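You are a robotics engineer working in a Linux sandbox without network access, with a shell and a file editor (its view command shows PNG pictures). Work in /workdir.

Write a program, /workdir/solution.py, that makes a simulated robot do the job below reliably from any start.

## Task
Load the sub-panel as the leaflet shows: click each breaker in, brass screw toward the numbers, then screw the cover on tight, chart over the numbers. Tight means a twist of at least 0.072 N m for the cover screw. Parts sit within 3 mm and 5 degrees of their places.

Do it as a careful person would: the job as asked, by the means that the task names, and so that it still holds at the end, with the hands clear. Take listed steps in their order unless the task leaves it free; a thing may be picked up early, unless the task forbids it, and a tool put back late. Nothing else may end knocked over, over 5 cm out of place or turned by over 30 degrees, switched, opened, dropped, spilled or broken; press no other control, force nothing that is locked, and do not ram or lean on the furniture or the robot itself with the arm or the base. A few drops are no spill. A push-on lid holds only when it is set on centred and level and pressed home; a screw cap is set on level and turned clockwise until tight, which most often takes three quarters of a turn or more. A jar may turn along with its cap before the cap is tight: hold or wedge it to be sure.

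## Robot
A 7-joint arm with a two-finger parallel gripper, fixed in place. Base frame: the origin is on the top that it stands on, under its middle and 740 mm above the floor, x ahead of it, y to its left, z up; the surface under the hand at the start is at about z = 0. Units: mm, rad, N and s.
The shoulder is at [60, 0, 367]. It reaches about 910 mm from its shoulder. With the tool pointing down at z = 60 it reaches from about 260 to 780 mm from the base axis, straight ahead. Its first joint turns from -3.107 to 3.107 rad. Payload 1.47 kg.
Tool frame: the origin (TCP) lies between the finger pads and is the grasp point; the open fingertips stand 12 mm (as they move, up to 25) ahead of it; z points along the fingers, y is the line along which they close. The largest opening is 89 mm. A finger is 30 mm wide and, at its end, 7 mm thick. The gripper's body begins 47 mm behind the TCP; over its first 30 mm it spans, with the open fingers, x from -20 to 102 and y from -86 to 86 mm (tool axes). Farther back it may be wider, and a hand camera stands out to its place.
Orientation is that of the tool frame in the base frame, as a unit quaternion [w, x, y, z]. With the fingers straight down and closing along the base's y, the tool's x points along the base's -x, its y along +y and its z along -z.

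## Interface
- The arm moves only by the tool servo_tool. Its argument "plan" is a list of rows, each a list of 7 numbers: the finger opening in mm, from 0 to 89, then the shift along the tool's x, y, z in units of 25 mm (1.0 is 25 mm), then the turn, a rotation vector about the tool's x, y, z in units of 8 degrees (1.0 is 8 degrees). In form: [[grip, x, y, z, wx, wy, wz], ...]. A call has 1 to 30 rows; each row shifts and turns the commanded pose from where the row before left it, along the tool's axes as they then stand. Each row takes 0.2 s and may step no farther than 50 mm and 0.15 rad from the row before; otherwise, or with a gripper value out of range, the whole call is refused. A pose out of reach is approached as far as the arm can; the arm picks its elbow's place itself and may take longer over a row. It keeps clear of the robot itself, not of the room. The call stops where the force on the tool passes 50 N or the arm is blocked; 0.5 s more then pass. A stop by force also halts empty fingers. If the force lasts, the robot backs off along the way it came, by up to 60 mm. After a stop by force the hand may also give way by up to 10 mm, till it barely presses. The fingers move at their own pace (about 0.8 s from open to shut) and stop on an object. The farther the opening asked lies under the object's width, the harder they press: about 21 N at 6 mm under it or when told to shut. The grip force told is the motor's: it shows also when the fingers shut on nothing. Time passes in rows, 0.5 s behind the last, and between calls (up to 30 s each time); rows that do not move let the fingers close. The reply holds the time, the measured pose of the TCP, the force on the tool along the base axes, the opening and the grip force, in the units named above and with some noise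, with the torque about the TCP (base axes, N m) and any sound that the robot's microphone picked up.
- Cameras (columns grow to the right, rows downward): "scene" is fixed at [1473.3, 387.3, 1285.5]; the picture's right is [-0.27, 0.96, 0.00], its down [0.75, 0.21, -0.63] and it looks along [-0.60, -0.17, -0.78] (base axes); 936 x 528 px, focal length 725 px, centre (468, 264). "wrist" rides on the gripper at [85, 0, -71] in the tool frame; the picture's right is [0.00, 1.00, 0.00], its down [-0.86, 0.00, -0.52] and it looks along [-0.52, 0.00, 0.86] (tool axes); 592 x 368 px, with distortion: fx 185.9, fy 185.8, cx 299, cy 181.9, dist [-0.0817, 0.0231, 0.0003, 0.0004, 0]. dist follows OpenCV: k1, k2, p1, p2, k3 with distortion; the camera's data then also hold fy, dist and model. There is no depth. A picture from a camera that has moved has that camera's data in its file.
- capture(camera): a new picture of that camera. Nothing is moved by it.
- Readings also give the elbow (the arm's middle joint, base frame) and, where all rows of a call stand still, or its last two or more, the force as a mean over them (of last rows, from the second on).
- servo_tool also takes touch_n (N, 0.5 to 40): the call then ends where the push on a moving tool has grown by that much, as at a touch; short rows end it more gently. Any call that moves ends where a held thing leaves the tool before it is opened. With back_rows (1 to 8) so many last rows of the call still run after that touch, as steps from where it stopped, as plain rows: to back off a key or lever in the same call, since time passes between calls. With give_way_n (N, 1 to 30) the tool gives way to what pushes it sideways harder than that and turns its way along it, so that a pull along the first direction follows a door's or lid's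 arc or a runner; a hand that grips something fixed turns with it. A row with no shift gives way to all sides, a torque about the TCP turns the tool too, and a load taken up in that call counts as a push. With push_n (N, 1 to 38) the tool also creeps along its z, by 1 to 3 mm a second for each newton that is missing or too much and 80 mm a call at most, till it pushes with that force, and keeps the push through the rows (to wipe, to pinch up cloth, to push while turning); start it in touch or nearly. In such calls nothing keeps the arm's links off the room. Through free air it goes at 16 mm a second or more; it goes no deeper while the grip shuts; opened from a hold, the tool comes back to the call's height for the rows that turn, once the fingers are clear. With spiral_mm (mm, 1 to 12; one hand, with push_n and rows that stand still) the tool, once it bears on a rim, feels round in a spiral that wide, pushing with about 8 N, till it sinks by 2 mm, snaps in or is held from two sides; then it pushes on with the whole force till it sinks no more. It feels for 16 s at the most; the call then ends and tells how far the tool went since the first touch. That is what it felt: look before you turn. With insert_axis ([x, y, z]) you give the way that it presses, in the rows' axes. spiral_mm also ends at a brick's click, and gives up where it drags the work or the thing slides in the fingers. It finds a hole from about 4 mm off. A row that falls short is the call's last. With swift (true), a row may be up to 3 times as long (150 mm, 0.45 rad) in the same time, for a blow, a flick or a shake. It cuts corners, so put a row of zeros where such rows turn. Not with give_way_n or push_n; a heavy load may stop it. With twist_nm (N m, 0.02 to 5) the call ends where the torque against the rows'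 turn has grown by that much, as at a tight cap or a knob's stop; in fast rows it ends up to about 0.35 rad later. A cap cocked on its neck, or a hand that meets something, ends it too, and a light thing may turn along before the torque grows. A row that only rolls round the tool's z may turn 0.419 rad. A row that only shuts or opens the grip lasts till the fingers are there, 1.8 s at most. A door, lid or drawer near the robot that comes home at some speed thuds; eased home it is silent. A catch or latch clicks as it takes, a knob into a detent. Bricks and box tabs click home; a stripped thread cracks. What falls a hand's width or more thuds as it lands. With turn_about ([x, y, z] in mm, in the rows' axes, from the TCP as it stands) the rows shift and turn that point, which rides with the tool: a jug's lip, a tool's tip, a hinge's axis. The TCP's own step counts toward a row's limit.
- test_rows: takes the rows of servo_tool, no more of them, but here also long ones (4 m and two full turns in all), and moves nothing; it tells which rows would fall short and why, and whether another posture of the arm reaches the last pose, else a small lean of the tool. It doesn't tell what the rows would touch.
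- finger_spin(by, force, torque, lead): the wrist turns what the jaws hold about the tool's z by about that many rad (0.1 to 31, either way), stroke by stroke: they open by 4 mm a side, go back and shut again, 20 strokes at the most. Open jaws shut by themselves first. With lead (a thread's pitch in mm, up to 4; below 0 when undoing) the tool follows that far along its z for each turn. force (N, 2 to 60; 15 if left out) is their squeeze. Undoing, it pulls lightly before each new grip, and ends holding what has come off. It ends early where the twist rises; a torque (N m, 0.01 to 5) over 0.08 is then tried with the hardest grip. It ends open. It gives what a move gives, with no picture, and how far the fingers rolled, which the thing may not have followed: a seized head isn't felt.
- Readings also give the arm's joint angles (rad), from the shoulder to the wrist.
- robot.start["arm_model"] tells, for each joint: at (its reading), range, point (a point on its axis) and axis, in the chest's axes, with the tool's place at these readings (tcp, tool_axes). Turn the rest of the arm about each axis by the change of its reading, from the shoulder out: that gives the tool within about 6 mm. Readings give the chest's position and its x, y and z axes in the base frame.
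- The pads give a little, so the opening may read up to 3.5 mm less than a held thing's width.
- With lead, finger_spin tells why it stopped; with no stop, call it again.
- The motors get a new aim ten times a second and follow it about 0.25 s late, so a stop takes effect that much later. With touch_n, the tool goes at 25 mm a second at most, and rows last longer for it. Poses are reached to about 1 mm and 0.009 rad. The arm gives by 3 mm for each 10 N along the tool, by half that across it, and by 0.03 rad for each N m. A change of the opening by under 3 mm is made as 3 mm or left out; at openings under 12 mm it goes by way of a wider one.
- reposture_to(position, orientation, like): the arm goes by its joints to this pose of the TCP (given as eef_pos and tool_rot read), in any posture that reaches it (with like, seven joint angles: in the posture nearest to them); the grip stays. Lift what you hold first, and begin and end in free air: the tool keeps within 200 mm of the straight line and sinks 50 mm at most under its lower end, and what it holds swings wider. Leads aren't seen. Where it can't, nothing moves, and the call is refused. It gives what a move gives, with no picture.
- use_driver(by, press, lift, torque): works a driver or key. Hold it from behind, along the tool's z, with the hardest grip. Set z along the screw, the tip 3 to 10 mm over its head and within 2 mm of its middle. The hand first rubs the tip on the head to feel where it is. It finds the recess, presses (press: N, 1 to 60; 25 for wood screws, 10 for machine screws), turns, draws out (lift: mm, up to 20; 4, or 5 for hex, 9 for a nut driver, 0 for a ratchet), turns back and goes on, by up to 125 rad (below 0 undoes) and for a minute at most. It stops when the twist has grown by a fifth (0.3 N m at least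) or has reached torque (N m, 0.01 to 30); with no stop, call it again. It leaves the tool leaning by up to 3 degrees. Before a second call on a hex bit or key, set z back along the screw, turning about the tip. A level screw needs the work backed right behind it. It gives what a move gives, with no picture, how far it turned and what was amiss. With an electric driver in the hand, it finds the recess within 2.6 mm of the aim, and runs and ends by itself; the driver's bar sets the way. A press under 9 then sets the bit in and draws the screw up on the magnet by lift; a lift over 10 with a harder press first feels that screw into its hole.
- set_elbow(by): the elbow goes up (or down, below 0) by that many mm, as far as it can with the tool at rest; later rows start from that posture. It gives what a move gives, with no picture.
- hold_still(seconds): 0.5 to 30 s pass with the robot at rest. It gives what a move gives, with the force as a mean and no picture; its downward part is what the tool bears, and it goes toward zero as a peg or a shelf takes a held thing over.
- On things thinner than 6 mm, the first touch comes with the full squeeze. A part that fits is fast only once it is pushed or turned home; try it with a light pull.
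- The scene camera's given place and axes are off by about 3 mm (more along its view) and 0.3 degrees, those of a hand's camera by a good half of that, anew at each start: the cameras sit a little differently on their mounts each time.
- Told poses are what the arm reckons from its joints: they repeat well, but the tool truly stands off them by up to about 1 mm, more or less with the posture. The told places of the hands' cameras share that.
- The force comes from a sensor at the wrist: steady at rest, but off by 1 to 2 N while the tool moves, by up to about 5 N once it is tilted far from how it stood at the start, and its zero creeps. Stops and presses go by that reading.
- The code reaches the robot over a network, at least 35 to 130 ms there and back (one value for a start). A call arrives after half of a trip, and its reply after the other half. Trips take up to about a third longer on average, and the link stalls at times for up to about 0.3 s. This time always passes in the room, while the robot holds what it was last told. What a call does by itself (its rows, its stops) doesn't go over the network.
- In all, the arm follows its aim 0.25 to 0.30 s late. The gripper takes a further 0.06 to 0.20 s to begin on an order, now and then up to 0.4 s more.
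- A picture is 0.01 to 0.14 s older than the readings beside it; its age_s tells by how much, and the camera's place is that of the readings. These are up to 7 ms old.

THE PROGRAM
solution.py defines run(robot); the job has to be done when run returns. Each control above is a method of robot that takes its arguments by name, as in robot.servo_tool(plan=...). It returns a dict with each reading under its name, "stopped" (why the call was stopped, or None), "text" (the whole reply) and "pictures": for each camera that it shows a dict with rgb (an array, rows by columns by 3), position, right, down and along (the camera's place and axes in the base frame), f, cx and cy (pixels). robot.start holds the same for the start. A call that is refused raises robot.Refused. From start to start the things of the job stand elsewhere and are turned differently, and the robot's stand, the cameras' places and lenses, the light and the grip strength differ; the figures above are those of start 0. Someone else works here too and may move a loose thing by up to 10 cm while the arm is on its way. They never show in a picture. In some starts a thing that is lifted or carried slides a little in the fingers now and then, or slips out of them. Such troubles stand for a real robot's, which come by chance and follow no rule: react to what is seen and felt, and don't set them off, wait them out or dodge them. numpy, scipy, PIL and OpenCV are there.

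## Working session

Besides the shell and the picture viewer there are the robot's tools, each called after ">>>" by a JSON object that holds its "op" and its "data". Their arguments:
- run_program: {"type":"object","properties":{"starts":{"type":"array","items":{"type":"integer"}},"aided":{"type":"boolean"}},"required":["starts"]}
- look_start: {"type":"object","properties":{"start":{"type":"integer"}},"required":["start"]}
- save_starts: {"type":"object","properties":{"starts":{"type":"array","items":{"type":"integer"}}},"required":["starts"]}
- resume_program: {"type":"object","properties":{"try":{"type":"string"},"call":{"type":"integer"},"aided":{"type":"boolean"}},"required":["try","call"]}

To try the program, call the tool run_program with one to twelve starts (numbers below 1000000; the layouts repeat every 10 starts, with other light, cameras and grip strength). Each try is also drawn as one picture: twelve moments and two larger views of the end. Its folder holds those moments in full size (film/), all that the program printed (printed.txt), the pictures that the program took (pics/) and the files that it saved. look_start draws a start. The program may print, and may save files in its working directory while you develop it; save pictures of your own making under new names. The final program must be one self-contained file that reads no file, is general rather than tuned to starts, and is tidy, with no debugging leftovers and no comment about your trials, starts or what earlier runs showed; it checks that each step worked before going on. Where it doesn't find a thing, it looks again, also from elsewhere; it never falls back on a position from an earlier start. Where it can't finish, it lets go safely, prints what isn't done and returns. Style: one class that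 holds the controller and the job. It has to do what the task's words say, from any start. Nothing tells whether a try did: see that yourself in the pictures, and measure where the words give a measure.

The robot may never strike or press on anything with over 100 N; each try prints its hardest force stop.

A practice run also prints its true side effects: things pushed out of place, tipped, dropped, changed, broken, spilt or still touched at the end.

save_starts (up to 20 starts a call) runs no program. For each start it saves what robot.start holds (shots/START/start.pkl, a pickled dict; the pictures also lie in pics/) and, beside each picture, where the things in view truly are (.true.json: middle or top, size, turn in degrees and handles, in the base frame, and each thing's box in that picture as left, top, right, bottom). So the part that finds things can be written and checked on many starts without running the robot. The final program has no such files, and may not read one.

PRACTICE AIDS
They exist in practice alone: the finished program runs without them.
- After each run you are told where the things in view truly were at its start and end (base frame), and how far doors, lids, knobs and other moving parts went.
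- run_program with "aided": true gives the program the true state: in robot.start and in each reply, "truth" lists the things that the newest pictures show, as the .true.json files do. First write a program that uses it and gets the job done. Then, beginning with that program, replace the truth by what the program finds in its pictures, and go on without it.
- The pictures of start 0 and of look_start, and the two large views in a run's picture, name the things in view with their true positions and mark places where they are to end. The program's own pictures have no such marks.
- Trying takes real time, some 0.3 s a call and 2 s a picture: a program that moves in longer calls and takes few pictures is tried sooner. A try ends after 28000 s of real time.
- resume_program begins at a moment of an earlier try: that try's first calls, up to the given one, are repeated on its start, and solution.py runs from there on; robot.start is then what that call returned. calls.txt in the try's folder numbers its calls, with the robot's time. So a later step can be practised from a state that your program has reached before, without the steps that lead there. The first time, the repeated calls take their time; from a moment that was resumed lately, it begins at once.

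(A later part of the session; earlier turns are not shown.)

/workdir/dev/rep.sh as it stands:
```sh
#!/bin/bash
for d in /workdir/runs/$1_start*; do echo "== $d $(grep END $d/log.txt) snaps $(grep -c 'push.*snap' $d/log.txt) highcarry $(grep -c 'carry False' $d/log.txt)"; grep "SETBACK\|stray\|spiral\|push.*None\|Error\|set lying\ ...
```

>>> {"op": "run_program", "data": {"starts": [110,111,112,113,114,115,116,117,118,119], "aided": true}}

```text
start 110: the program ran to its end; ended at 2077 s after 1174 calls; force stops 0; side effects: none; picture: runs/053_start110/film.png
truly, at the start (base frame, mm): grey sub-panel middle [605.0, 89.0, 33.0], turned 45.0 degrees; sub-panel cover middle [741.0, 437.0, 29.0], turned 119.0 degrees; twenty amp breaker middle [294.0, -316.0, 12.0], turned -46.0 degrees; ground fault breaker middle [362.0, -12.0, 12.0], turned 56.0 degrees; ground fault breaker middle [339.0, 141.0, 12.0], turned 40.0 degrees; fifteen amp breaker middle [460.0, 206.0, 12.0], turned 157.0 degrees; twenty amp breaker middle [530.0, -163.0, 12.0], turned 58.0 degrees; fifteen amp breaker middle [357.0, -209.0, 12.0], turned -41.0 degrees; ground fault breaker middle [185.0, -74.0, 37.0], turned -30.0 degrees; fifteen amp breaker middle [268.0, 62.0, 12.0], turned 53.0 degrees; twenty amp breaker middle [463.0, -264.0, 12.0], turned 166.0 degrees; fifteen amp breaker middle [343.0, -111.0, 37.0], turned 43.0 degrees; cover screw middle [436.0, -345.0, 4.0], turned -75.0 degrees; cover screw middle [408.0, 82.0, 4.0], turned 0.0 degrees; leaflet middle [277.0, 314.0, 133.0], turned 43.0 degrees; cross screwdriver middle [727.0, -30.0, 15.0], turned 51.0 degrees
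truly, at the end (base frame, mm): grey sub-panel middle [605.0, 89.0, 33.0], turned 45.0 degrees; sub-panel cover middle [606.0, 89.0, 79.0], turned 45.0 degrees; twenty amp breaker middle [668.0, 152.0, 53.0], turned 45.0 degrees; ground fault breaker middle [560.0, 44.0, 53.0], turned 45.0 degrees; ground fault breaker middle [632.0, 116.0, 53.0], turned 45.0 degrees; fifteen amp breaker middle [614.0, 98.0, 53.0], turned 45.0 degrees; twenty amp breaker middle [596.0, 80.0, 53.0], turned 45.0 degrees; fifteen amp breaker middle [650.0, 134.0, 53.0], turned 45.0 degrees; ground fault breaker middle [542.0, 26.0, 53.0], turned 45.0 degrees; fifteen amp breaker middle [686.0, 170.0, 53.0], turned 45.0 degrees; twenty amp breaker middle [524.0, 8.0, 53.0], turned 45.0 degrees; fifteen amp breaker middle [578.0, 62.0, 53.0], turned 45.0 degrees; cover screw middle [670.0, 24.0, 63.0], turned -170.0 degrees
The sub-panel is loaded and its cover is screwed on tight.
filled 10 calls 1174

start 111: the program ran to its end; ended at 2068 s after 1136 calls; force stops 0; side effects: none; picture: runs/053_start111/film.png
truly, at the start (base frame, mm): grey sub-panel middle [576.0, 122.0, 33.0], turned 45.0 degrees; sub-panel cover middle [741.0, 464.0, 29.0], turned 154.0 degrees; twenty amp breaker middle [301.0, -309.0, 12.0], turned 114.0 degrees; ground fault breaker middle [335.0, 136.0, 12.0], turned -14.0 degrees; ground fault breaker middle [459.0, -141.0, 12.0], turned -6.0 degrees; fifteen amp breaker middle [295.0, 29.0, 12.0], turned -134.0 degrees; twenty amp breaker middle [294.0, -142.0, 12.0], turned -121.0 degrees; fifteen amp breaker middle [501.0, -211.0, 12.0], turned -21.0 degrees; ground fault breaker middle [379.0, -45.0, 12.0], turned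 98.0 degrees; fifteen amp breaker middle [407.0, 221.0, 12.0], turned -42.0 degrees; twenty amp breaker middle [434.0, -279.0, 12.0], turned 157.0 degrees; fifteen amp breaker middle [207.0, -191.0, 12.0], turned -160.0 degrees; cover screw middle [260.0, -248.0, 4.0], turned -46.0 degrees; cover screw middle [227.0, 121.0, 4.0], turned 38.0 degrees
truly, at the end (base frame, mm): grey sub-panel middle [576.0, 122.0, 33.0], turned 45.0 degrees; sub-panel cover middle [576.0, 122.0, 79.0], turned 45.0 degrees; twenty amp breaker middle [495.0, 42.0, 53.0], turned 45.0 degrees; ground fault breaker middle [603.0, 149.0, 53.0], turned 45.0 degrees; ground fault breaker middle [531.0, 77.0, 53.0], turned 45.0 degrees; fifteen amp breaker middle [549.0, 95.0, 53.0], turned 45.0 degrees; twenty amp breaker middle [567.0, 113.0, 53.0], turned 45.0 degrees; fifteen amp breaker middle [621.0, 167.0, 53.0], turned 45.0 degrees; ground fault breaker middle [513.0, 59.0, 53.0], turned 45.0 degrees; fifteen amp breaker middle [657.0, 203.0, 53.0], turned 45.0 degrees; twenty amp breaker middle [639.0, 185.0, 53.0], turned 45.0 degrees; fifteen amp breaker middle [585.0, 131.0, 53.0], turned 45.0 degrees; cover screw middle [641.0, 57.0, 63.0], turned 175.0 degrees
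The sub-panel is loaded and its cover is screwed on tight.
filled 10 calls 1135

start 112: the program ran to its end; ended at 1933 s after 1070 calls; force stops 0; side effects: none; picture: runs/053_start112/film.png
truly, at the start (base frame, mm): grey sub-panel middle [534.0, -184.0, 33.0], turned 95.0 degrees; sub-panel cover middle [895.0, -140.0, 26.0], turned -66.0 degrees; twenty amp breaker middle [4.0, -406.0, 12.0], turned 94.0 degrees; ground fault breaker middle [131.0, -453.0, 12.0], turned -86.0 degrees; ground fault breaker middle [331.0, -164.0, 12.0], turned -37.0 degrees; fifteen amp breaker middle [201.0, -140.0, 37.0], turned 0.0 degrees; twenty amp breaker middle [196.0, -43.0, 12.0], turned 3.0 degrees; fifteen amp breaker middle [217.0, -337.0, 12.0], turned 175.0 degrees; ground fault breaker middle [211.0, -234.0, 12.0], turned 178.0 degrees; fifteen amp breaker middle [331.0, -282.0, 12.0], turned 125.0 degrees; twenty amp breaker middle [108.0, -328.0, 37.0], turned 91.0 degrees; fifteen amp breaker middle [295.0, -401.0, 12.0], turned 2.0 degrees; cover screw middle [76.0, -205.0, 4.0], turned -54.0 degrees; cover screw middle [29.0, -321.0, 4.0], turned 131.0 degrees; cross screwdriver middle [473.0, -404.0, 15.0], turned 7.0 degrees; leaflet middle [379.0, 129.0, 133.0], turned 0.0 degrees
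truly, at the end (base frame, mm): grey sub-panel middle [535.0, -184.0, 33.0], turned 95.0 degrees; sub-panel cover middle [535.0, -184.0, 79.0], turned 96.0 degrees; twenty amp breaker middle [536.0, -197.0, 53.0], turned 95.0 degrees; ground fault breaker middle [541.0, -247.0, 53.0], turned 95.0 degrees; ground fault breaker middle [531.0, -146.0, 53.0], turned 95.0 degrees; fifteen amp breaker middle [538.0, -222.0, 53.0], turned 95.0 degrees; twenty amp breaker middle [527.0, -95.0, 53.0], turned 95.0 degrees; fifteen amp breaker middle [529.0, -121.0, 53.0], turned 95.0 degrees; ground fault breaker middle [543.0, -273.0, 53.0], turned 96.0 degrees; fifteen amp breaker middle [524.0, -70.0, 53.0], turned 95.0 degrees; twenty amp breaker middle [545.0, -298.0, 53.0], turned 96.0 degrees; fifteen amp breaker middle [533.0, -171.0, 53.0], turned 95.0 degrees; cover screw middle [626.0, -176.0, 63.0], turned 23.0 degrees; cross screwdriver middle [472.0, -405.0, 15.0], turned 6.0 degrees
The sub-panel is loaded and its cover is screwed on tight.
filled 10 calls 1068

start 113: the program ran to its end; ended at 1933 s after 1091 calls; force stops 0; side effects: none; picture: runs/053_start113/film.png
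truly, at the start (base frame, mm): grey sub-panel middle [605.0, 18.0, 33.0], turned 45.0 degrees; sub-panel cover middle [812.0, 270.0, 29.0], turned -58.0 degrees; twenty amp breaker middle [510.0, -275.0, 12.0], turned -71.0 degrees; ground fault breaker middle [326.0, -431.0, 12.0], turned -120.0 degrees; ground fault breaker middle [354.0, -70.0, 12.0], turned -60.0 degrees; fifteen amp breaker middle [216.0, -258.0, 37.0], turned 130.0 degrees; twenty amp breaker middle [440.0, 138.0, 12.0], turned 77.0 degrees; fifteen amp breaker middle [289.0, -316.0, 12.0], turned -51.0 degrees; ground fault breaker middle [444.0, -151.0, 12.0], turned -24.0 degrees; fifteen amp breaker middle [339.0, 62.0, 12.0], turned 105.0 degrees; twenty amp breaker middle [450.0, -382.0, 12.0], turned -84.0 degrees; fifteen amp breaker middle [326.0, -214.0, 12.0], turned -38.0 degrees; cover screw middle [360.0, -275.0, 4.0], turned 46.0 degrees; cover screw middle [397.0, 5.0, 4.0], turned -72.0 degrees
truly, at the end (base frame, mm): grey sub-panel middle [605.0, 18.0, 33.0], turned 45.0 degrees; sub-panel cover middle [605.0, 17.0, 79.0], turned 45.0 degrees; twenty amp breaker middle [524.0, -63.0, 53.0], turned 45.0 degrees; ground fault breaker middle [542.0, -45.0, 53.0], turned 45.0 degrees; ground fault breaker middle [560.0, -27.0, 53.0], turned 45.0 degrees; fifteen amp breaker middle [578.0, -9.0, 53.0], turned 45.0 degrees; twenty amp breaker middle [668.0, 80.0, 53.0], turned 45.0 degrees; fifteen amp breaker middle [650.0, 63.0, 53.0], turned 45.0 degrees; ground fault breaker middle [632.0, 45.0, 53.0], turned 45.0 degrees; fifteen amp breaker middle [614.0, 27.0, 53.0], turned 45.0 degrees; twenty amp breaker middle [596.0, 9.0, 53.0], turned 45.0 degrees; fifteen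 amp breaker middle [686.0, 98.0, 53.0], turned 45.0 degrees; cover screw middle [670.0, -47.0, 63.0], turned -154.0 degrees
The sub-panel is loaded and its cover is screwed on tight.
filled 10 calls 1091

start 114: the program ran to its end; ended at 1968 s after 1106 calls; force stops 0; side effects: none; picture: runs/053_start114/film.png
truly, at the start (base frame, mm): grey sub-panel middle [573.0, 119.0, 33.0], turned 44.0 degrees; sub-panel cover middle [756.0, 476.0, 29.0], turned 44.0 degrees; twenty amp breaker middle [357.0, -172.0, 12.0], turned -21.0 degrees; ground fault breaker middle [260.0, 35.0, 12.0], turned -55.0 degrees; ground fault breaker middle [213.0, -181.0, 12.0], turned 135.0 degrees; fifteen amp breaker middle [545.0, -181.0, 12.0], turned 171.0 degrees; twenty amp breaker middle [465.0, -92.0, 12.0], turned -134.0 degrees; fifteen amp breaker middle [437.0, -143.0, 37.0], turned 43.0 degrees; ground fault breaker middle [472.0, 278.0, 12.0], turned 179.0 degrees; fifteen amp breaker middle [380.0, -20.0, 12.0], turned -93.0 degrees; twenty amp breaker middle [256.0, -293.0, 12.0], turned 67.0 degrees; fifteen amp breaker middle [295.0, -83.0, 12.0], turned -115.0 degrees; cover screw middle [320.0, -161.0, 4.0], turned 163.0 degrees; cover screw middle [323.0, 156.0, 4.0], turned -24.0 degrees; leaflet middle [347.0, 430.0, 133.0], turned 50.0 degrees
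truly, at the end (base frame, mm): grey sub-panel middle [574.0, 119.0, 33.0], turned 44.0 degrees; sub-panel cover middle [574.0, 119.0, 79.0], turned 43.0 degrees; twenty amp breaker middle [565.0, 110.0, 53.0], turned 44.0 degrees; ground fault breaker middle [528.0, 75.0, 53.0], turned 43.0 degrees; ground fault breaker middle [510.0, 57.0, 53.0], turned 44.0 degrees; fifteen amp breaker middle [583.0, 128.0, 53.0], turned 43.0 degrees; twenty amp breaker middle [638.0, 180.0, 53.0], turned 44.0 degrees; fifteen amp breaker middle [546.0, 93.0, 53.0], turned 44.0 degrees; ground fault breaker middle [601.0, 145.0, 53.0], turned 44.0 degrees; fifteen amp breaker middle [656.0, 198.0, 53.0], turned 44.0 degrees; twenty amp breaker middle [491.0, 40.0, 53.0], turned 44.0 degrees; fifteen amp breaker middle [620.0, 163.0, 53.0], turned 43.0 degrees; cover screw middle [637.0, 52.0, 63.0], turned -136.0 degrees
The sub-panel is loaded and its cover is screwed on tight.
filled 10 calls 1106

start 115: the program ran to its end; ended at 2081 s after 1140 calls; force stops 0; side effects: none; picture: runs/053_start115/film.png
truly, at the start (base frame, mm): grey sub-panel middle [605.0, 18.0, 33.0], turned 45.0 degrees; sub-panel cover middle [749.0, 326.0, 29.0], turned -46.0 degrees; twenty amp breaker middle [352.0, -429.0, 12.0], turned -29.0 degrees; ground fault breaker middle [348.0, -80.0, 12.0], turned 35.0 degrees; ground fault breaker middle [523.0, -220.0, 12.0], turned -58.0 degrees; fifteen amp breaker middle [365.0, 57.0, 12.0], turned -159.0 degrees; twenty amp breaker middle [473.0, -348.0, 12.0], turned -48.0 degrees; fifteen amp breaker middle [281.0, -356.0, 12.0], turned 49.0 degrees; ground fault breaker middle [564.0, 250.0, 12.0], turned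 46.0 degrees; fifteen amp breaker middle [489.0, 187.0, 12.0], turned 54.0 degrees; twenty amp breaker middle [429.0, -272.0, 12.0], turned 132.0 degrees; fifteen amp breaker middle [349.0, -241.0, 12.0], turned 121.0 degrees; cover screw middle [180.0, -256.0, 4.0], turned -9.0 degrees; cover screw middle [413.0, 87.0, 4.0], turned -174.0 degrees; leaflet middle [318.0, 260.0, 133.0], turned 41.0 degrees; cross screwdriver middle [682.0, -121.0, 15.0], turned 38.0 degrees
truly, at the end (base frame, mm): grey sub-panel middle [605.0, 18.0, 33.0], turned 45.0 degrees; sub-panel cover middle [605.0, 18.0, 79.0], turned 45.0 degrees; twenty amp breaker middle [524.0, -63.0, 53.0], turned 45.0 degrees; ground fault breaker middle [542.0, -45.0, 53.0], turned 45.0 degrees; ground fault breaker middle [632.0, 45.0, 53.0], turned 45.0 degrees; fifteen amp breaker middle [686.0, 99.0, 53.0], turned 45.0 degrees; twenty amp breaker middle [596.0, 9.0, 53.0], turned 45.0 degrees; fifteen amp breaker middle [614.0, 27.0, 53.0], turned 45.0 degrees; ground fault breaker middle [560.0, -27.0, 53.0], turned 45.0 degrees; fifteen amp breaker middle [650.0, 63.0, 53.0], turned 45.0 degrees; twenty amp breaker middle [668.0, 81.0, 53.0], turned 45.0 degrees; fifteen amp breaker middle [578.0, -9.0, 53.0], turned 45.0 degrees; cover screw middle [670.0, -47.0, 63.0], turned -129.0 degrees; cross screwdriver middle [682.0, -121.0, 15.0], turned 37.0 degrees
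The sub-panel is loaded and its cover is screwed on tight.
filled 10 calls 1139

start 116: the program ran to its end; ended at 1933 s after 1111 calls; force stops 0; side effects: none; picture: runs/053_start116/film.png
truly, at the start (base frame, mm): grey sub-panel middle [603.0, 31.0, 33.0], turned 43.0 degrees; sub-panel cover middle [792.0, 365.0, 29.0], turned 153.0 degrees; twenty amp breaker middle [512.0, -278.0, 12.0], turned 16.0 degrees; ground fault breaker middle [246.0, -252.0, 12.0], turned 144.0 degrees; ground fault breaker middle [477.0, -163.0, 37.0], turned 119.0 degrees; fifteen amp breaker middle [338.0, 26.0, 12.0], turned 94.0 degrees; twenty amp breaker middle [349.0, -464.0, 12.0], turned 53.0 degrees; fifteen amp breaker middle [417.0, -108.0, 12.0], turned 35.0 degrees; ground fault breaker middle [503.0, 195.0, 12.0], turned -75.0 degrees; fifteen amp breaker middle [217.0, -49.0, 12.0], turned -95.0 degrees; twenty amp breaker middle [444.0, -358.0, 12.0], turned -11.0 degrees; fifteen amp breaker middle [390.0, -231.0, 12.0], turned 121.0 degrees; cross screwdriver middle [700.0, -116.0, 15.0], turned 59.0 degrees; leaflet middle [320.0, 269.0, 133.0], turned 41.0 degrees
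truly, at the end (base frame, mm): grey sub-panel middle [604.0, 31.0, 33.0], turned 43.0 degrees; sub-panel cover middle [603.0, 32.0, 79.0], turned 43.0 degrees; twenty amp breaker middle [669.0, 92.0, 53.0], turned 43.0 degrees; ground fault breaker middle [557.0, -12.0, 53.0], turned 43.0 degrees; ground fault breaker middle [538.0, -29.0, 53.0], turned 43.0 degrees; fifteen amp breaker middle [613.0, 40.0, 53.0], turned 43.0 degrees; twenty amp breaker middle [594.0, 23.0, 53.0], turned 43.0 degrees; fifteen amp breaker middle [650.0, 75.0, 53.0], turned 43.0 degrees; ground fault breaker middle [631.0, 57.0, 53.0], turned 43.0 degrees; fifteen amp breaker middle [687.0, 109.0, 53.0], turned 43.0 degrees; twenty amp breaker middle [520.0, -47.0, 53.0], turned 43.0 degrees; fifteen amp breaker middle [576.0, 5.0, 53.0], turned 43.0 degrees; cover screw middle [666.0, -36.0, 63.0], turned -162.0 degrees
The sub-panel is loaded and its cover is screwed on tight.
filled 10 calls 1109

start 117: the program ran to its end; ended at 1895 s after 1092 calls; force stops 0; side effects: none; picture: runs/053_start117/film.png
truly, at the start (base frame, mm): grey sub-panel middle [600.0, 30.0, 33.0], turned 42.0 degrees; sub-panel cover middle [833.0, 232.0, 29.0], turned 131.0 degrees; twenty amp breaker middle [439.0, -351.0, 12.0], turned 99.0 degrees; ground fault breaker middle [294.0, -276.0, 37.0], turned 50.0 degrees; ground fault breaker middle [547.0, -203.0, 37.0], turned 52.0 degrees; fifteen amp breaker middle [442.0, -145.0, 12.0], turned 36.0 degrees; twenty amp breaker middle [279.0, 20.0, 12.0], turned 52.0 degrees; fifteen amp breaker middle [472.0, -249.0, 37.0], turned 43.0 degrees; ground fault breaker middle [531.0, 241.0, 12.0], turned -11.0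 degrees; fifteen amp breaker middle [263.0, -323.0, 12.0], turned 52.0 degrees; twenty amp breaker middle [538.0, -301.0, 12.0], turned 13.0 degrees; fifteen amp breaker middle [346.0, -197.0, 12.0], turned -85.0 degrees; cover screw middle [413.0, 58.0, 4.0], turned -159.0 degrees; cover screw middle [333.0, -363.0, 4.0], turned -164.0 degrees; cross screwdriver middle [673.0, -111.0, 15.0], turned 42.0 degrees
truly, at the end (base frame, mm): grey sub-panel middle [601.0, 30.0, 33.0], turned 42.0 degrees; sub-panel cover middle [601.0, 31.0, 79.0], turned 42.0 degrees; twenty amp breaker middle [516.0, -47.0, 53.0], turned 42.0 degrees; ground fault breaker middle [554.0, -13.0, 53.0], turned 42.0 degrees; ground fault breaker middle [535.0, -30.0, 53.0], turned 42.0 degrees; fifteen amp breaker middle [685.0, 107.0, 53.0], turned 42.0 degrees; twenty amp breaker middle [667.0, 90.0, 53.0], turned 42.0 degrees; fifteen amp breaker middle [573.0, 4.0, 53.0], turned 42.0 degrees; ground fault breaker middle [629.0, 55.0, 53.0], turned 42.0 degrees; fifteen amp breaker middle [610.0, 38.0, 53.0], turned 42.0 degrees; twenty amp breaker middle [592.0, 21.0, 53.0], turned 42.0 degrees; fifteen amp breaker middle [648.0, 72.0, 53.0], turned 42.0 degrees; cover screw middle [663.0, -38.0, 63.0], turned -162.0 degrees; cross screwdriver middle [672.0, -108.0, 13.0], turned 45.0 degrees
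The sub-panel is loaded and its cover is screwed on tight.
filled 10 calls 1091

start 118: the program ran to its end; ended at 2017 s after 1158 calls; force stops 0; side effects: none; picture: runs/053_start118/film.png
truly, at the start (base frame, mm): grey sub-panel middle [614.0, 119.0, 33.0], turned -44.0 degrees; sub-panel cover middle [817.0, 369.0, 28.0], turned -69.0 degrees; twenty amp breaker middle [360.0, -431.0, 12.0], turned 105.0 degrees; ground fault breaker middle [576.0, -258.0, 12.0], turned -72.0 degrees; ground fault breaker middle [343.0, -240.0, 12.0], turned -86.0 degrees; fifteen amp breaker middle [292.0, -51.0, 37.0], turned 24.0 degrees; twenty amp breaker middle [447.0, -358.0, 12.0], turned 43.0 degrees; fifteen amp breaker middle [511.0, -253.0, 12.0], turned 107.0 degrees; ground fault breaker middle [248.0, -330.0, 12.0], turned -123.0 degrees; fifteen amp breaker middle [425.0, -138.0, 12.0], turned 16.0 degrees; twenty amp breaker middle [568.0, -82.0, 12.0], turned -42.0 degrees; fifteen amp breaker middle [474.0, 6.0, 12.0], turned 76.0 degrees; cover screw middle [345.0, 104.0, 4.0], turned -150.0 degrees; cover screw middle [532.0, -163.0, 3.0], turned 178.0 degrees; leaflet middle [291.0, 239.0, 133.0], turned 49.0 degrees
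truly, at the end (base frame, mm): grey sub-panel middle [615.0, 119.0, 33.0], turned -44.0 degrees; sub-panel cover middle [615.0, 118.0, 79.0], turned -44.0 degrees; twenty amp breaker middle [606.0, 127.0, 53.0], turned -44.0 degrees; ground fault breaker middle [642.0, 92.0, 53.0], turned -44.0 degrees; ground fault breaker middle [551.0, 180.0, 53.0], turned -44.0 degrees; fifteen amp breaker middle [587.0, 145.0, 53.0], turned -44.0 degrees; twenty amp breaker middle [532.0, 198.0, 53.0], turned -44.0 degrees; fifteen amp breaker middle [661.0, 75.0, 53.0], turned -44.0 degrees; ground fault breaker middle [569.0, 163.0, 53.0], turned -44.0 degrees; fifteen amp breaker middle [697.0, 39.0, 53.0], turned -44.0 degrees; twenty amp breaker middle [679.0, 57.0, 53.0], turned -44.0 degrees; fifteen amp breaker middle [624.0, 110.0, 53.0], turned -44.0 degrees; cover screw middle [678.0, 185.0, 63.0], turned 90.0 degrees
The sub-panel is loaded and its cover is screwed on tight.
filled 10 calls 1156

start 119: the program ran to its end; ended at 1797 s after 991 calls; force stops 0; side effects: none; picture: runs/053_start119/film.png
truly, at the start (base frame, mm): grey sub-panel middle [534.0, 88.0, 33.0], turned 45.0 degrees; sub-panel cover middle [795.0, 377.0, 26.0], turned 123.0 degrees; twenty amp breaker middle [278.0, -340.0, 12.0], turned -122.0 degrees; ground fault breaker middle [128.0, -190.0, 12.0], turned -123.0 degrees; ground fault breaker middle [518.0, -191.0, 12.0], turned 81.0 degrees; fifteen amp breaker middle [305.0, -200.0, 12.0], turned -133.0 degrees; twenty amp breaker middle [298.0, -41.0, 12.0], turned -81.0 degrees; fifteen amp breaker middle [339.0, 128.0, 12.0], turned -48.0 degrees; ground fault breaker middle [195.0, 42.0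, 12.0], turned -98.0 degrees; fifteen amp breaker middle [452.0, 252.0, 12.0], turned 133.0 degrees; twenty amp breaker middle [431.0, -264.0, 12.0], turned 112.0 degrees; fifteen amp breaker middle [398.0, -104.0, 12.0], turned 147.0 degrees; cover screw middle [391.0, -201.0, 4.0], turned 32.0 degrees; cover screw middle [220.0, -209.0, 4.0], turned -87.0 degrees; leaflet middle [311.0, 388.0, 133.0], turned 42.0 degrees
truly, at the end (base frame, mm): grey sub-panel middle [534.0, 88.0, 33.0], turned 45.0 degrees; sub-panel cover middle [533.0, 88.0, 79.0], turned 45.0 degrees; twenty amp breaker middle [453.0, 8.0, 53.0], turned 45.0 degrees; ground fault breaker middle [489.0, 44.0, 53.0], turned 45.0 degrees; ground fault breaker middle [471.0, 26.0, 53.0], turned 45.0 degrees; fifteen amp breaker middle [507.0, 62.0, 53.0], turned 45.0 degrees; twenty amp breaker middle [597.0, 151.0, 53.0], turned 45.0 degrees; fifteen amp breaker middle [543.0, 97.0, 53.0], turned 45.0 degrees; ground fault breaker middle [561.0, 115.0, 53.0], turned 45.0 degrees; fifteen amp breaker middle [579.0, 133.0, 53.0], turned 45.0 degrees; twenty amp breaker middle [525.0, 80.0, 53.0], turned 45.0 degrees; fifteen amp breaker middle [615.0, 169.0, 53.0], turned 45.0 degrees; cover screw middle [599.0, 23.0, 63.0], turned -145.0 degrees
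The sub-panel is loaded and its cover is screwed on tight.
filled 10 calls 991
```

```bash
cd /workdir/dev; ./rep.sh 053 110 8 | cut -c1-150; grep -h "twists" ../runs/053_start11[2458]/log.txt | cut -c1-230; grep -c pop ../runs/053*/trace.txt | tr '\n' ' '; for f in ../runs/053*/log.txt; do awk '/ gripped /{p=1} p&&/ carry | laid /{printf "%s | ", substr($0,1,52)} p&&/ laid /{print ""; exit}' $f; done
```

```text
== /workdir/runs/053_start110 1174 t2077 END 1051.78 142.7 snaps 10 highcarry 0
73 t120 SETBACK the arm was stopped: stopped in row 6: the held thing left the tool; the commanded pose is now
96 t147 stray head red 0.96274036 [502.  -9.  71.]
108 t172 stray red [4028.26 4001.82 3989.51 3988.01 3979.09 3971.97 3963.6  3955.87]
108 t172 breakers 10 of 10
208 t340 set lying 55.0 75 [ 260.17 -160.2 ]
339 t552 set lying 75.0 42 [536.19 255.85]
431 t708 SETBACK the arm was stopped: stopped in row 7: the held thing left the tool; the commanded pose is no
454 t736 breakers 4 of 4
== /workdir/runs/053_start111 1135 t2068 END 1023.86 120.8 snaps 10 highcarry 1
106 t190 SETBACK the arm was stopped: the held thing left the tool; the commanded pose is now the measured one
132 t221 stray head yellow 0.9694409 [484.   6.  71.]
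144 t247 stray yellow [3215.05 3214.53 3179.86 3179.48 3174.16 3171.23 3156.64 3131.99]
144 t247 breakers 9 of 9
== /workdir/runs/053_start112 1068 t1933 END 926.9 88.98 snaps 10 highcarry 0
375 t602 set lying 130.0 75 [ 295.62 -115.79]
== /workdir/runs/053_start113 1091 t1932 END 991.34 125.52 snaps 10 highcarry 0
64 t111 SETBACK the arm was stopped: stopped in row 7: the held thing left the tool; the commanded pose is now
86 t136 breakers 10 of 10
266 t422 SETBACK the arm was stopped: stopped in row 2: the held thing left the tool; the commanded pose is no
290 t450 breakers 6 of 6
326 t518 SETBACK the arm was stopped: stopped in row 4: the held thing left the tool; the commanded pose is no
350 t545 breakers 5 of 5
== /workdir/runs/053_start114 1106 t1968 END 1026.34 135.94 snaps 10 highcarry 0
229 t369 SETBACK a breaker is not where it was
249 t391 stray head blue 0.99664116 [ 454. -111.   43.]
261 t418 stray blue [9427.35 9421.2  9401.68 9394.91 9394.86 9390.32 9386.48 9384.92]
261 t418 breakers 7 of 7
398 t652 set lying 90.0 42 [543.1  386.71]
510 t826 set lying 90.0 75 [ 340.38 -163.77]
577 t926 set lying 110.0 75 [ 398.73 -175.29]
657 t1050 SETBACK the arm was stopped: stopped in row 1: the held thing left the tool; the commanded pose is n
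== /workdir/runs/053_start115 1139 t2081 END 1042.82 138.85 snaps 10 highcarry 1
117 t202 SETBACK the arm was stopped: stopped in row 6: the held thing left the tool; the commanded pose is no
142 t230 breakers 9 of 9
226 t377 SETBACK the arm was stopped: the held thing left the tool; the commanded pose is now the measured one
247 t403 breakers 7 of 7
303 t503 SETBACK the fingers met something
326 t528 breakers 6 of 6
422 t693 set lying 90.0 75 [ 401.32 -190.65]
588 t962 SETBACK the arm was stopped: the held thing left the tool; the commanded pose is now the measured one
== /workdir/runs/053_start116 1109 t1933 END 931.15 89.97 snaps 10 highcarry 2
277 t439 set lying 75.0 42 [408.25  83.96]
436 t681 set lying 90.0 46.5 [ 276.41 -284.11]
== /workdir/runs/053_start117 1091 t1895 END 963.41 110.37 snaps 10 highcarry 0
252 t431 SETBACK the arm was stopped: stopped in row 6: the held thing left the tool; the commanded pose is no
275 t458 breakers 4 of 4
939 t1681 SETBACK the arm was stopped: stopped in row 10: the held thing left the tool; the commanded pose is 
961 t1707 breakers 0 of 0
== /workdir/runs/053_start118 1156 t2017 END 993.97 103.1 snaps 10 highcarry 1
288 t471 set lying 90.0 46.5 [ 376.32 -273.06]
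338 t544 SETBACK the arm was stopped: stopped in row 6: the held thing left the tool; the commanded pose is no
360 t570 breakers 4 of 4
== /workdir/runs/053_start119 991 t1797 END 890.62 99.39 snaps 10 highcarry 0
130 t223 set lying 90.0 46.5 [ 130.23 -265.3 ]
347 t577 set lying 90.0 46.5 [278.17 131.39]
409 t672 set lying 120.0 42 [333.44 241.58]
529 t847 set lying 90.0 46.5 [ 287.58 -166.18]
1015 t1854 twists 80.0 0.0 [-2.02  0.24 -0.62] [ 0.    0.   -0.01 -0.   -0.    0.    0.03  0.03  0.09  0.11  0.13  0.16  0.23] [ 441.29 -195.11   68.88] None
1039 t1893 twists 32.0 -0.01 [-1.44 -0.32 -0.69] [0.   0.03 0.05 0.14 0.17 0.26] [ 628.62 -174.25   68.94] None
1060 t1895 twists 60.0 0.03 [ 0.57 -0.55 -0.25] [ 0.   -0.02  0.01  0.03  0.04  0.12  0.16  0.16  0.15  0.21  0.2 ] [510.48 187.4   69.04] None
1087 t1940 twists 32.0 0.03 [ 0.39 -1.03 -0.43] [0.   0.03 0.04 0.13 0.17 0.17] [638.95  51.54  69.29] None
1073 t1972 twists 40.0 -0.03 [-0.29 -0.16 -0.82] [ 0.   -0.01  0.02  0.1   0.14  0.15  0.17  0.19] [541.98  83.83  69.05] None
1099 t2014 twists 92.0 0.01 [-0.31 -0.24 -0.74] [ 0.    0.01 -0.01  0.01  0.01  0.03  0.   -0.02  0.04  0.1   0.1   0.13  0.15  0.19  0.25] [672.07 -47.41  68.96] None
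1090 t1906 twists 56.0 0.01 [-0.28  0.49 -1.65] [ 0.    0.   -0.05  0.02  0.04  0.09  0.16  0.16  0.2   0.25] [681.14 185.56  68.76] None
1111 t1944 twists 8.0 0.01 [-0.52  0.84 -1.73] [ 0.   -0.01] [552.58  50.48  67.96] None
1138 t1987 twists 32.0 0.05 [-0.53  0.73 -1.62] [0.   0.07 0.13 0.16 0.16 0.17 0.26] [552.01  51.81  69.41] None
../runs/053_start110/trace.txt:0 ../runs/053_start111/trace.txt:0 ../runs/053_start112/trace.txt:1 ../runs/053_start113/trace.txt:0 ../runs/053_start114/trace.txt:0 ../runs/053_start115/trace.txt:0 ../runs/053_start116/trace.txt:1 ../runs/053_start117/trace.txt:0 ../runs/053_start118/trace.txt:1 ../runs/053_start119/trace.txt:0 725 t1179 carry True 80.0 32 11.0 0.82 153.92 | 733 t1194 laid [-1.63 -0.23  0.26] stopped in row 27 | 
626 t1030 carry True 35.0 34 21.0 0.91 185.99 | 634 t1047 laid [-0.2  -1.34 -0.21] stopped in row 28 | 
516 t842 carry True 50.0 61 10.0 0.97 168.65 | 522 t860 laid [ 0.99 -1.29  0.  ] stopped in row 27: | 
632 t971 carry True 70.0 46 10.0 1.06 142.51 | 637 t985 laid [-0.09  0.15  7.74] stopped in row 24: | 
697 t1109 carry True 61.0 37 20.0 0.01 147.77 | 708 t1127 laid [ 0.71 -0.95  3.05] stopped in row 27 | 
700 t1136 carry True 41.0 45 10.0 1.04 142.31 | 705 t1151 laid [-0.41 -0.19  0.34] stopped in row 27 | 
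567 t881 carry True 30.0 34 12.0 0.86 176.04 | 573 t895 laid [0.15 1.09 0.28] stopped in row 27: th | 
486 t821 carry True 80.0 29 12.0 0.96 165.13 | 492 t834 laid [-1.14  1.21 -0.08] stopped in row 27: | 
585 t940 carry True 80.0 30 11.0 0.64 169.7 | 592 t955 laid [-0.51  1.08  6.61] stopped in row 26: | 
624 t1007 carry True 54.0 33 21.0 1.15 187.13 | 629 t1020 laid [ 0.94 -0.47  1.46] stopped in row 27 | 
```

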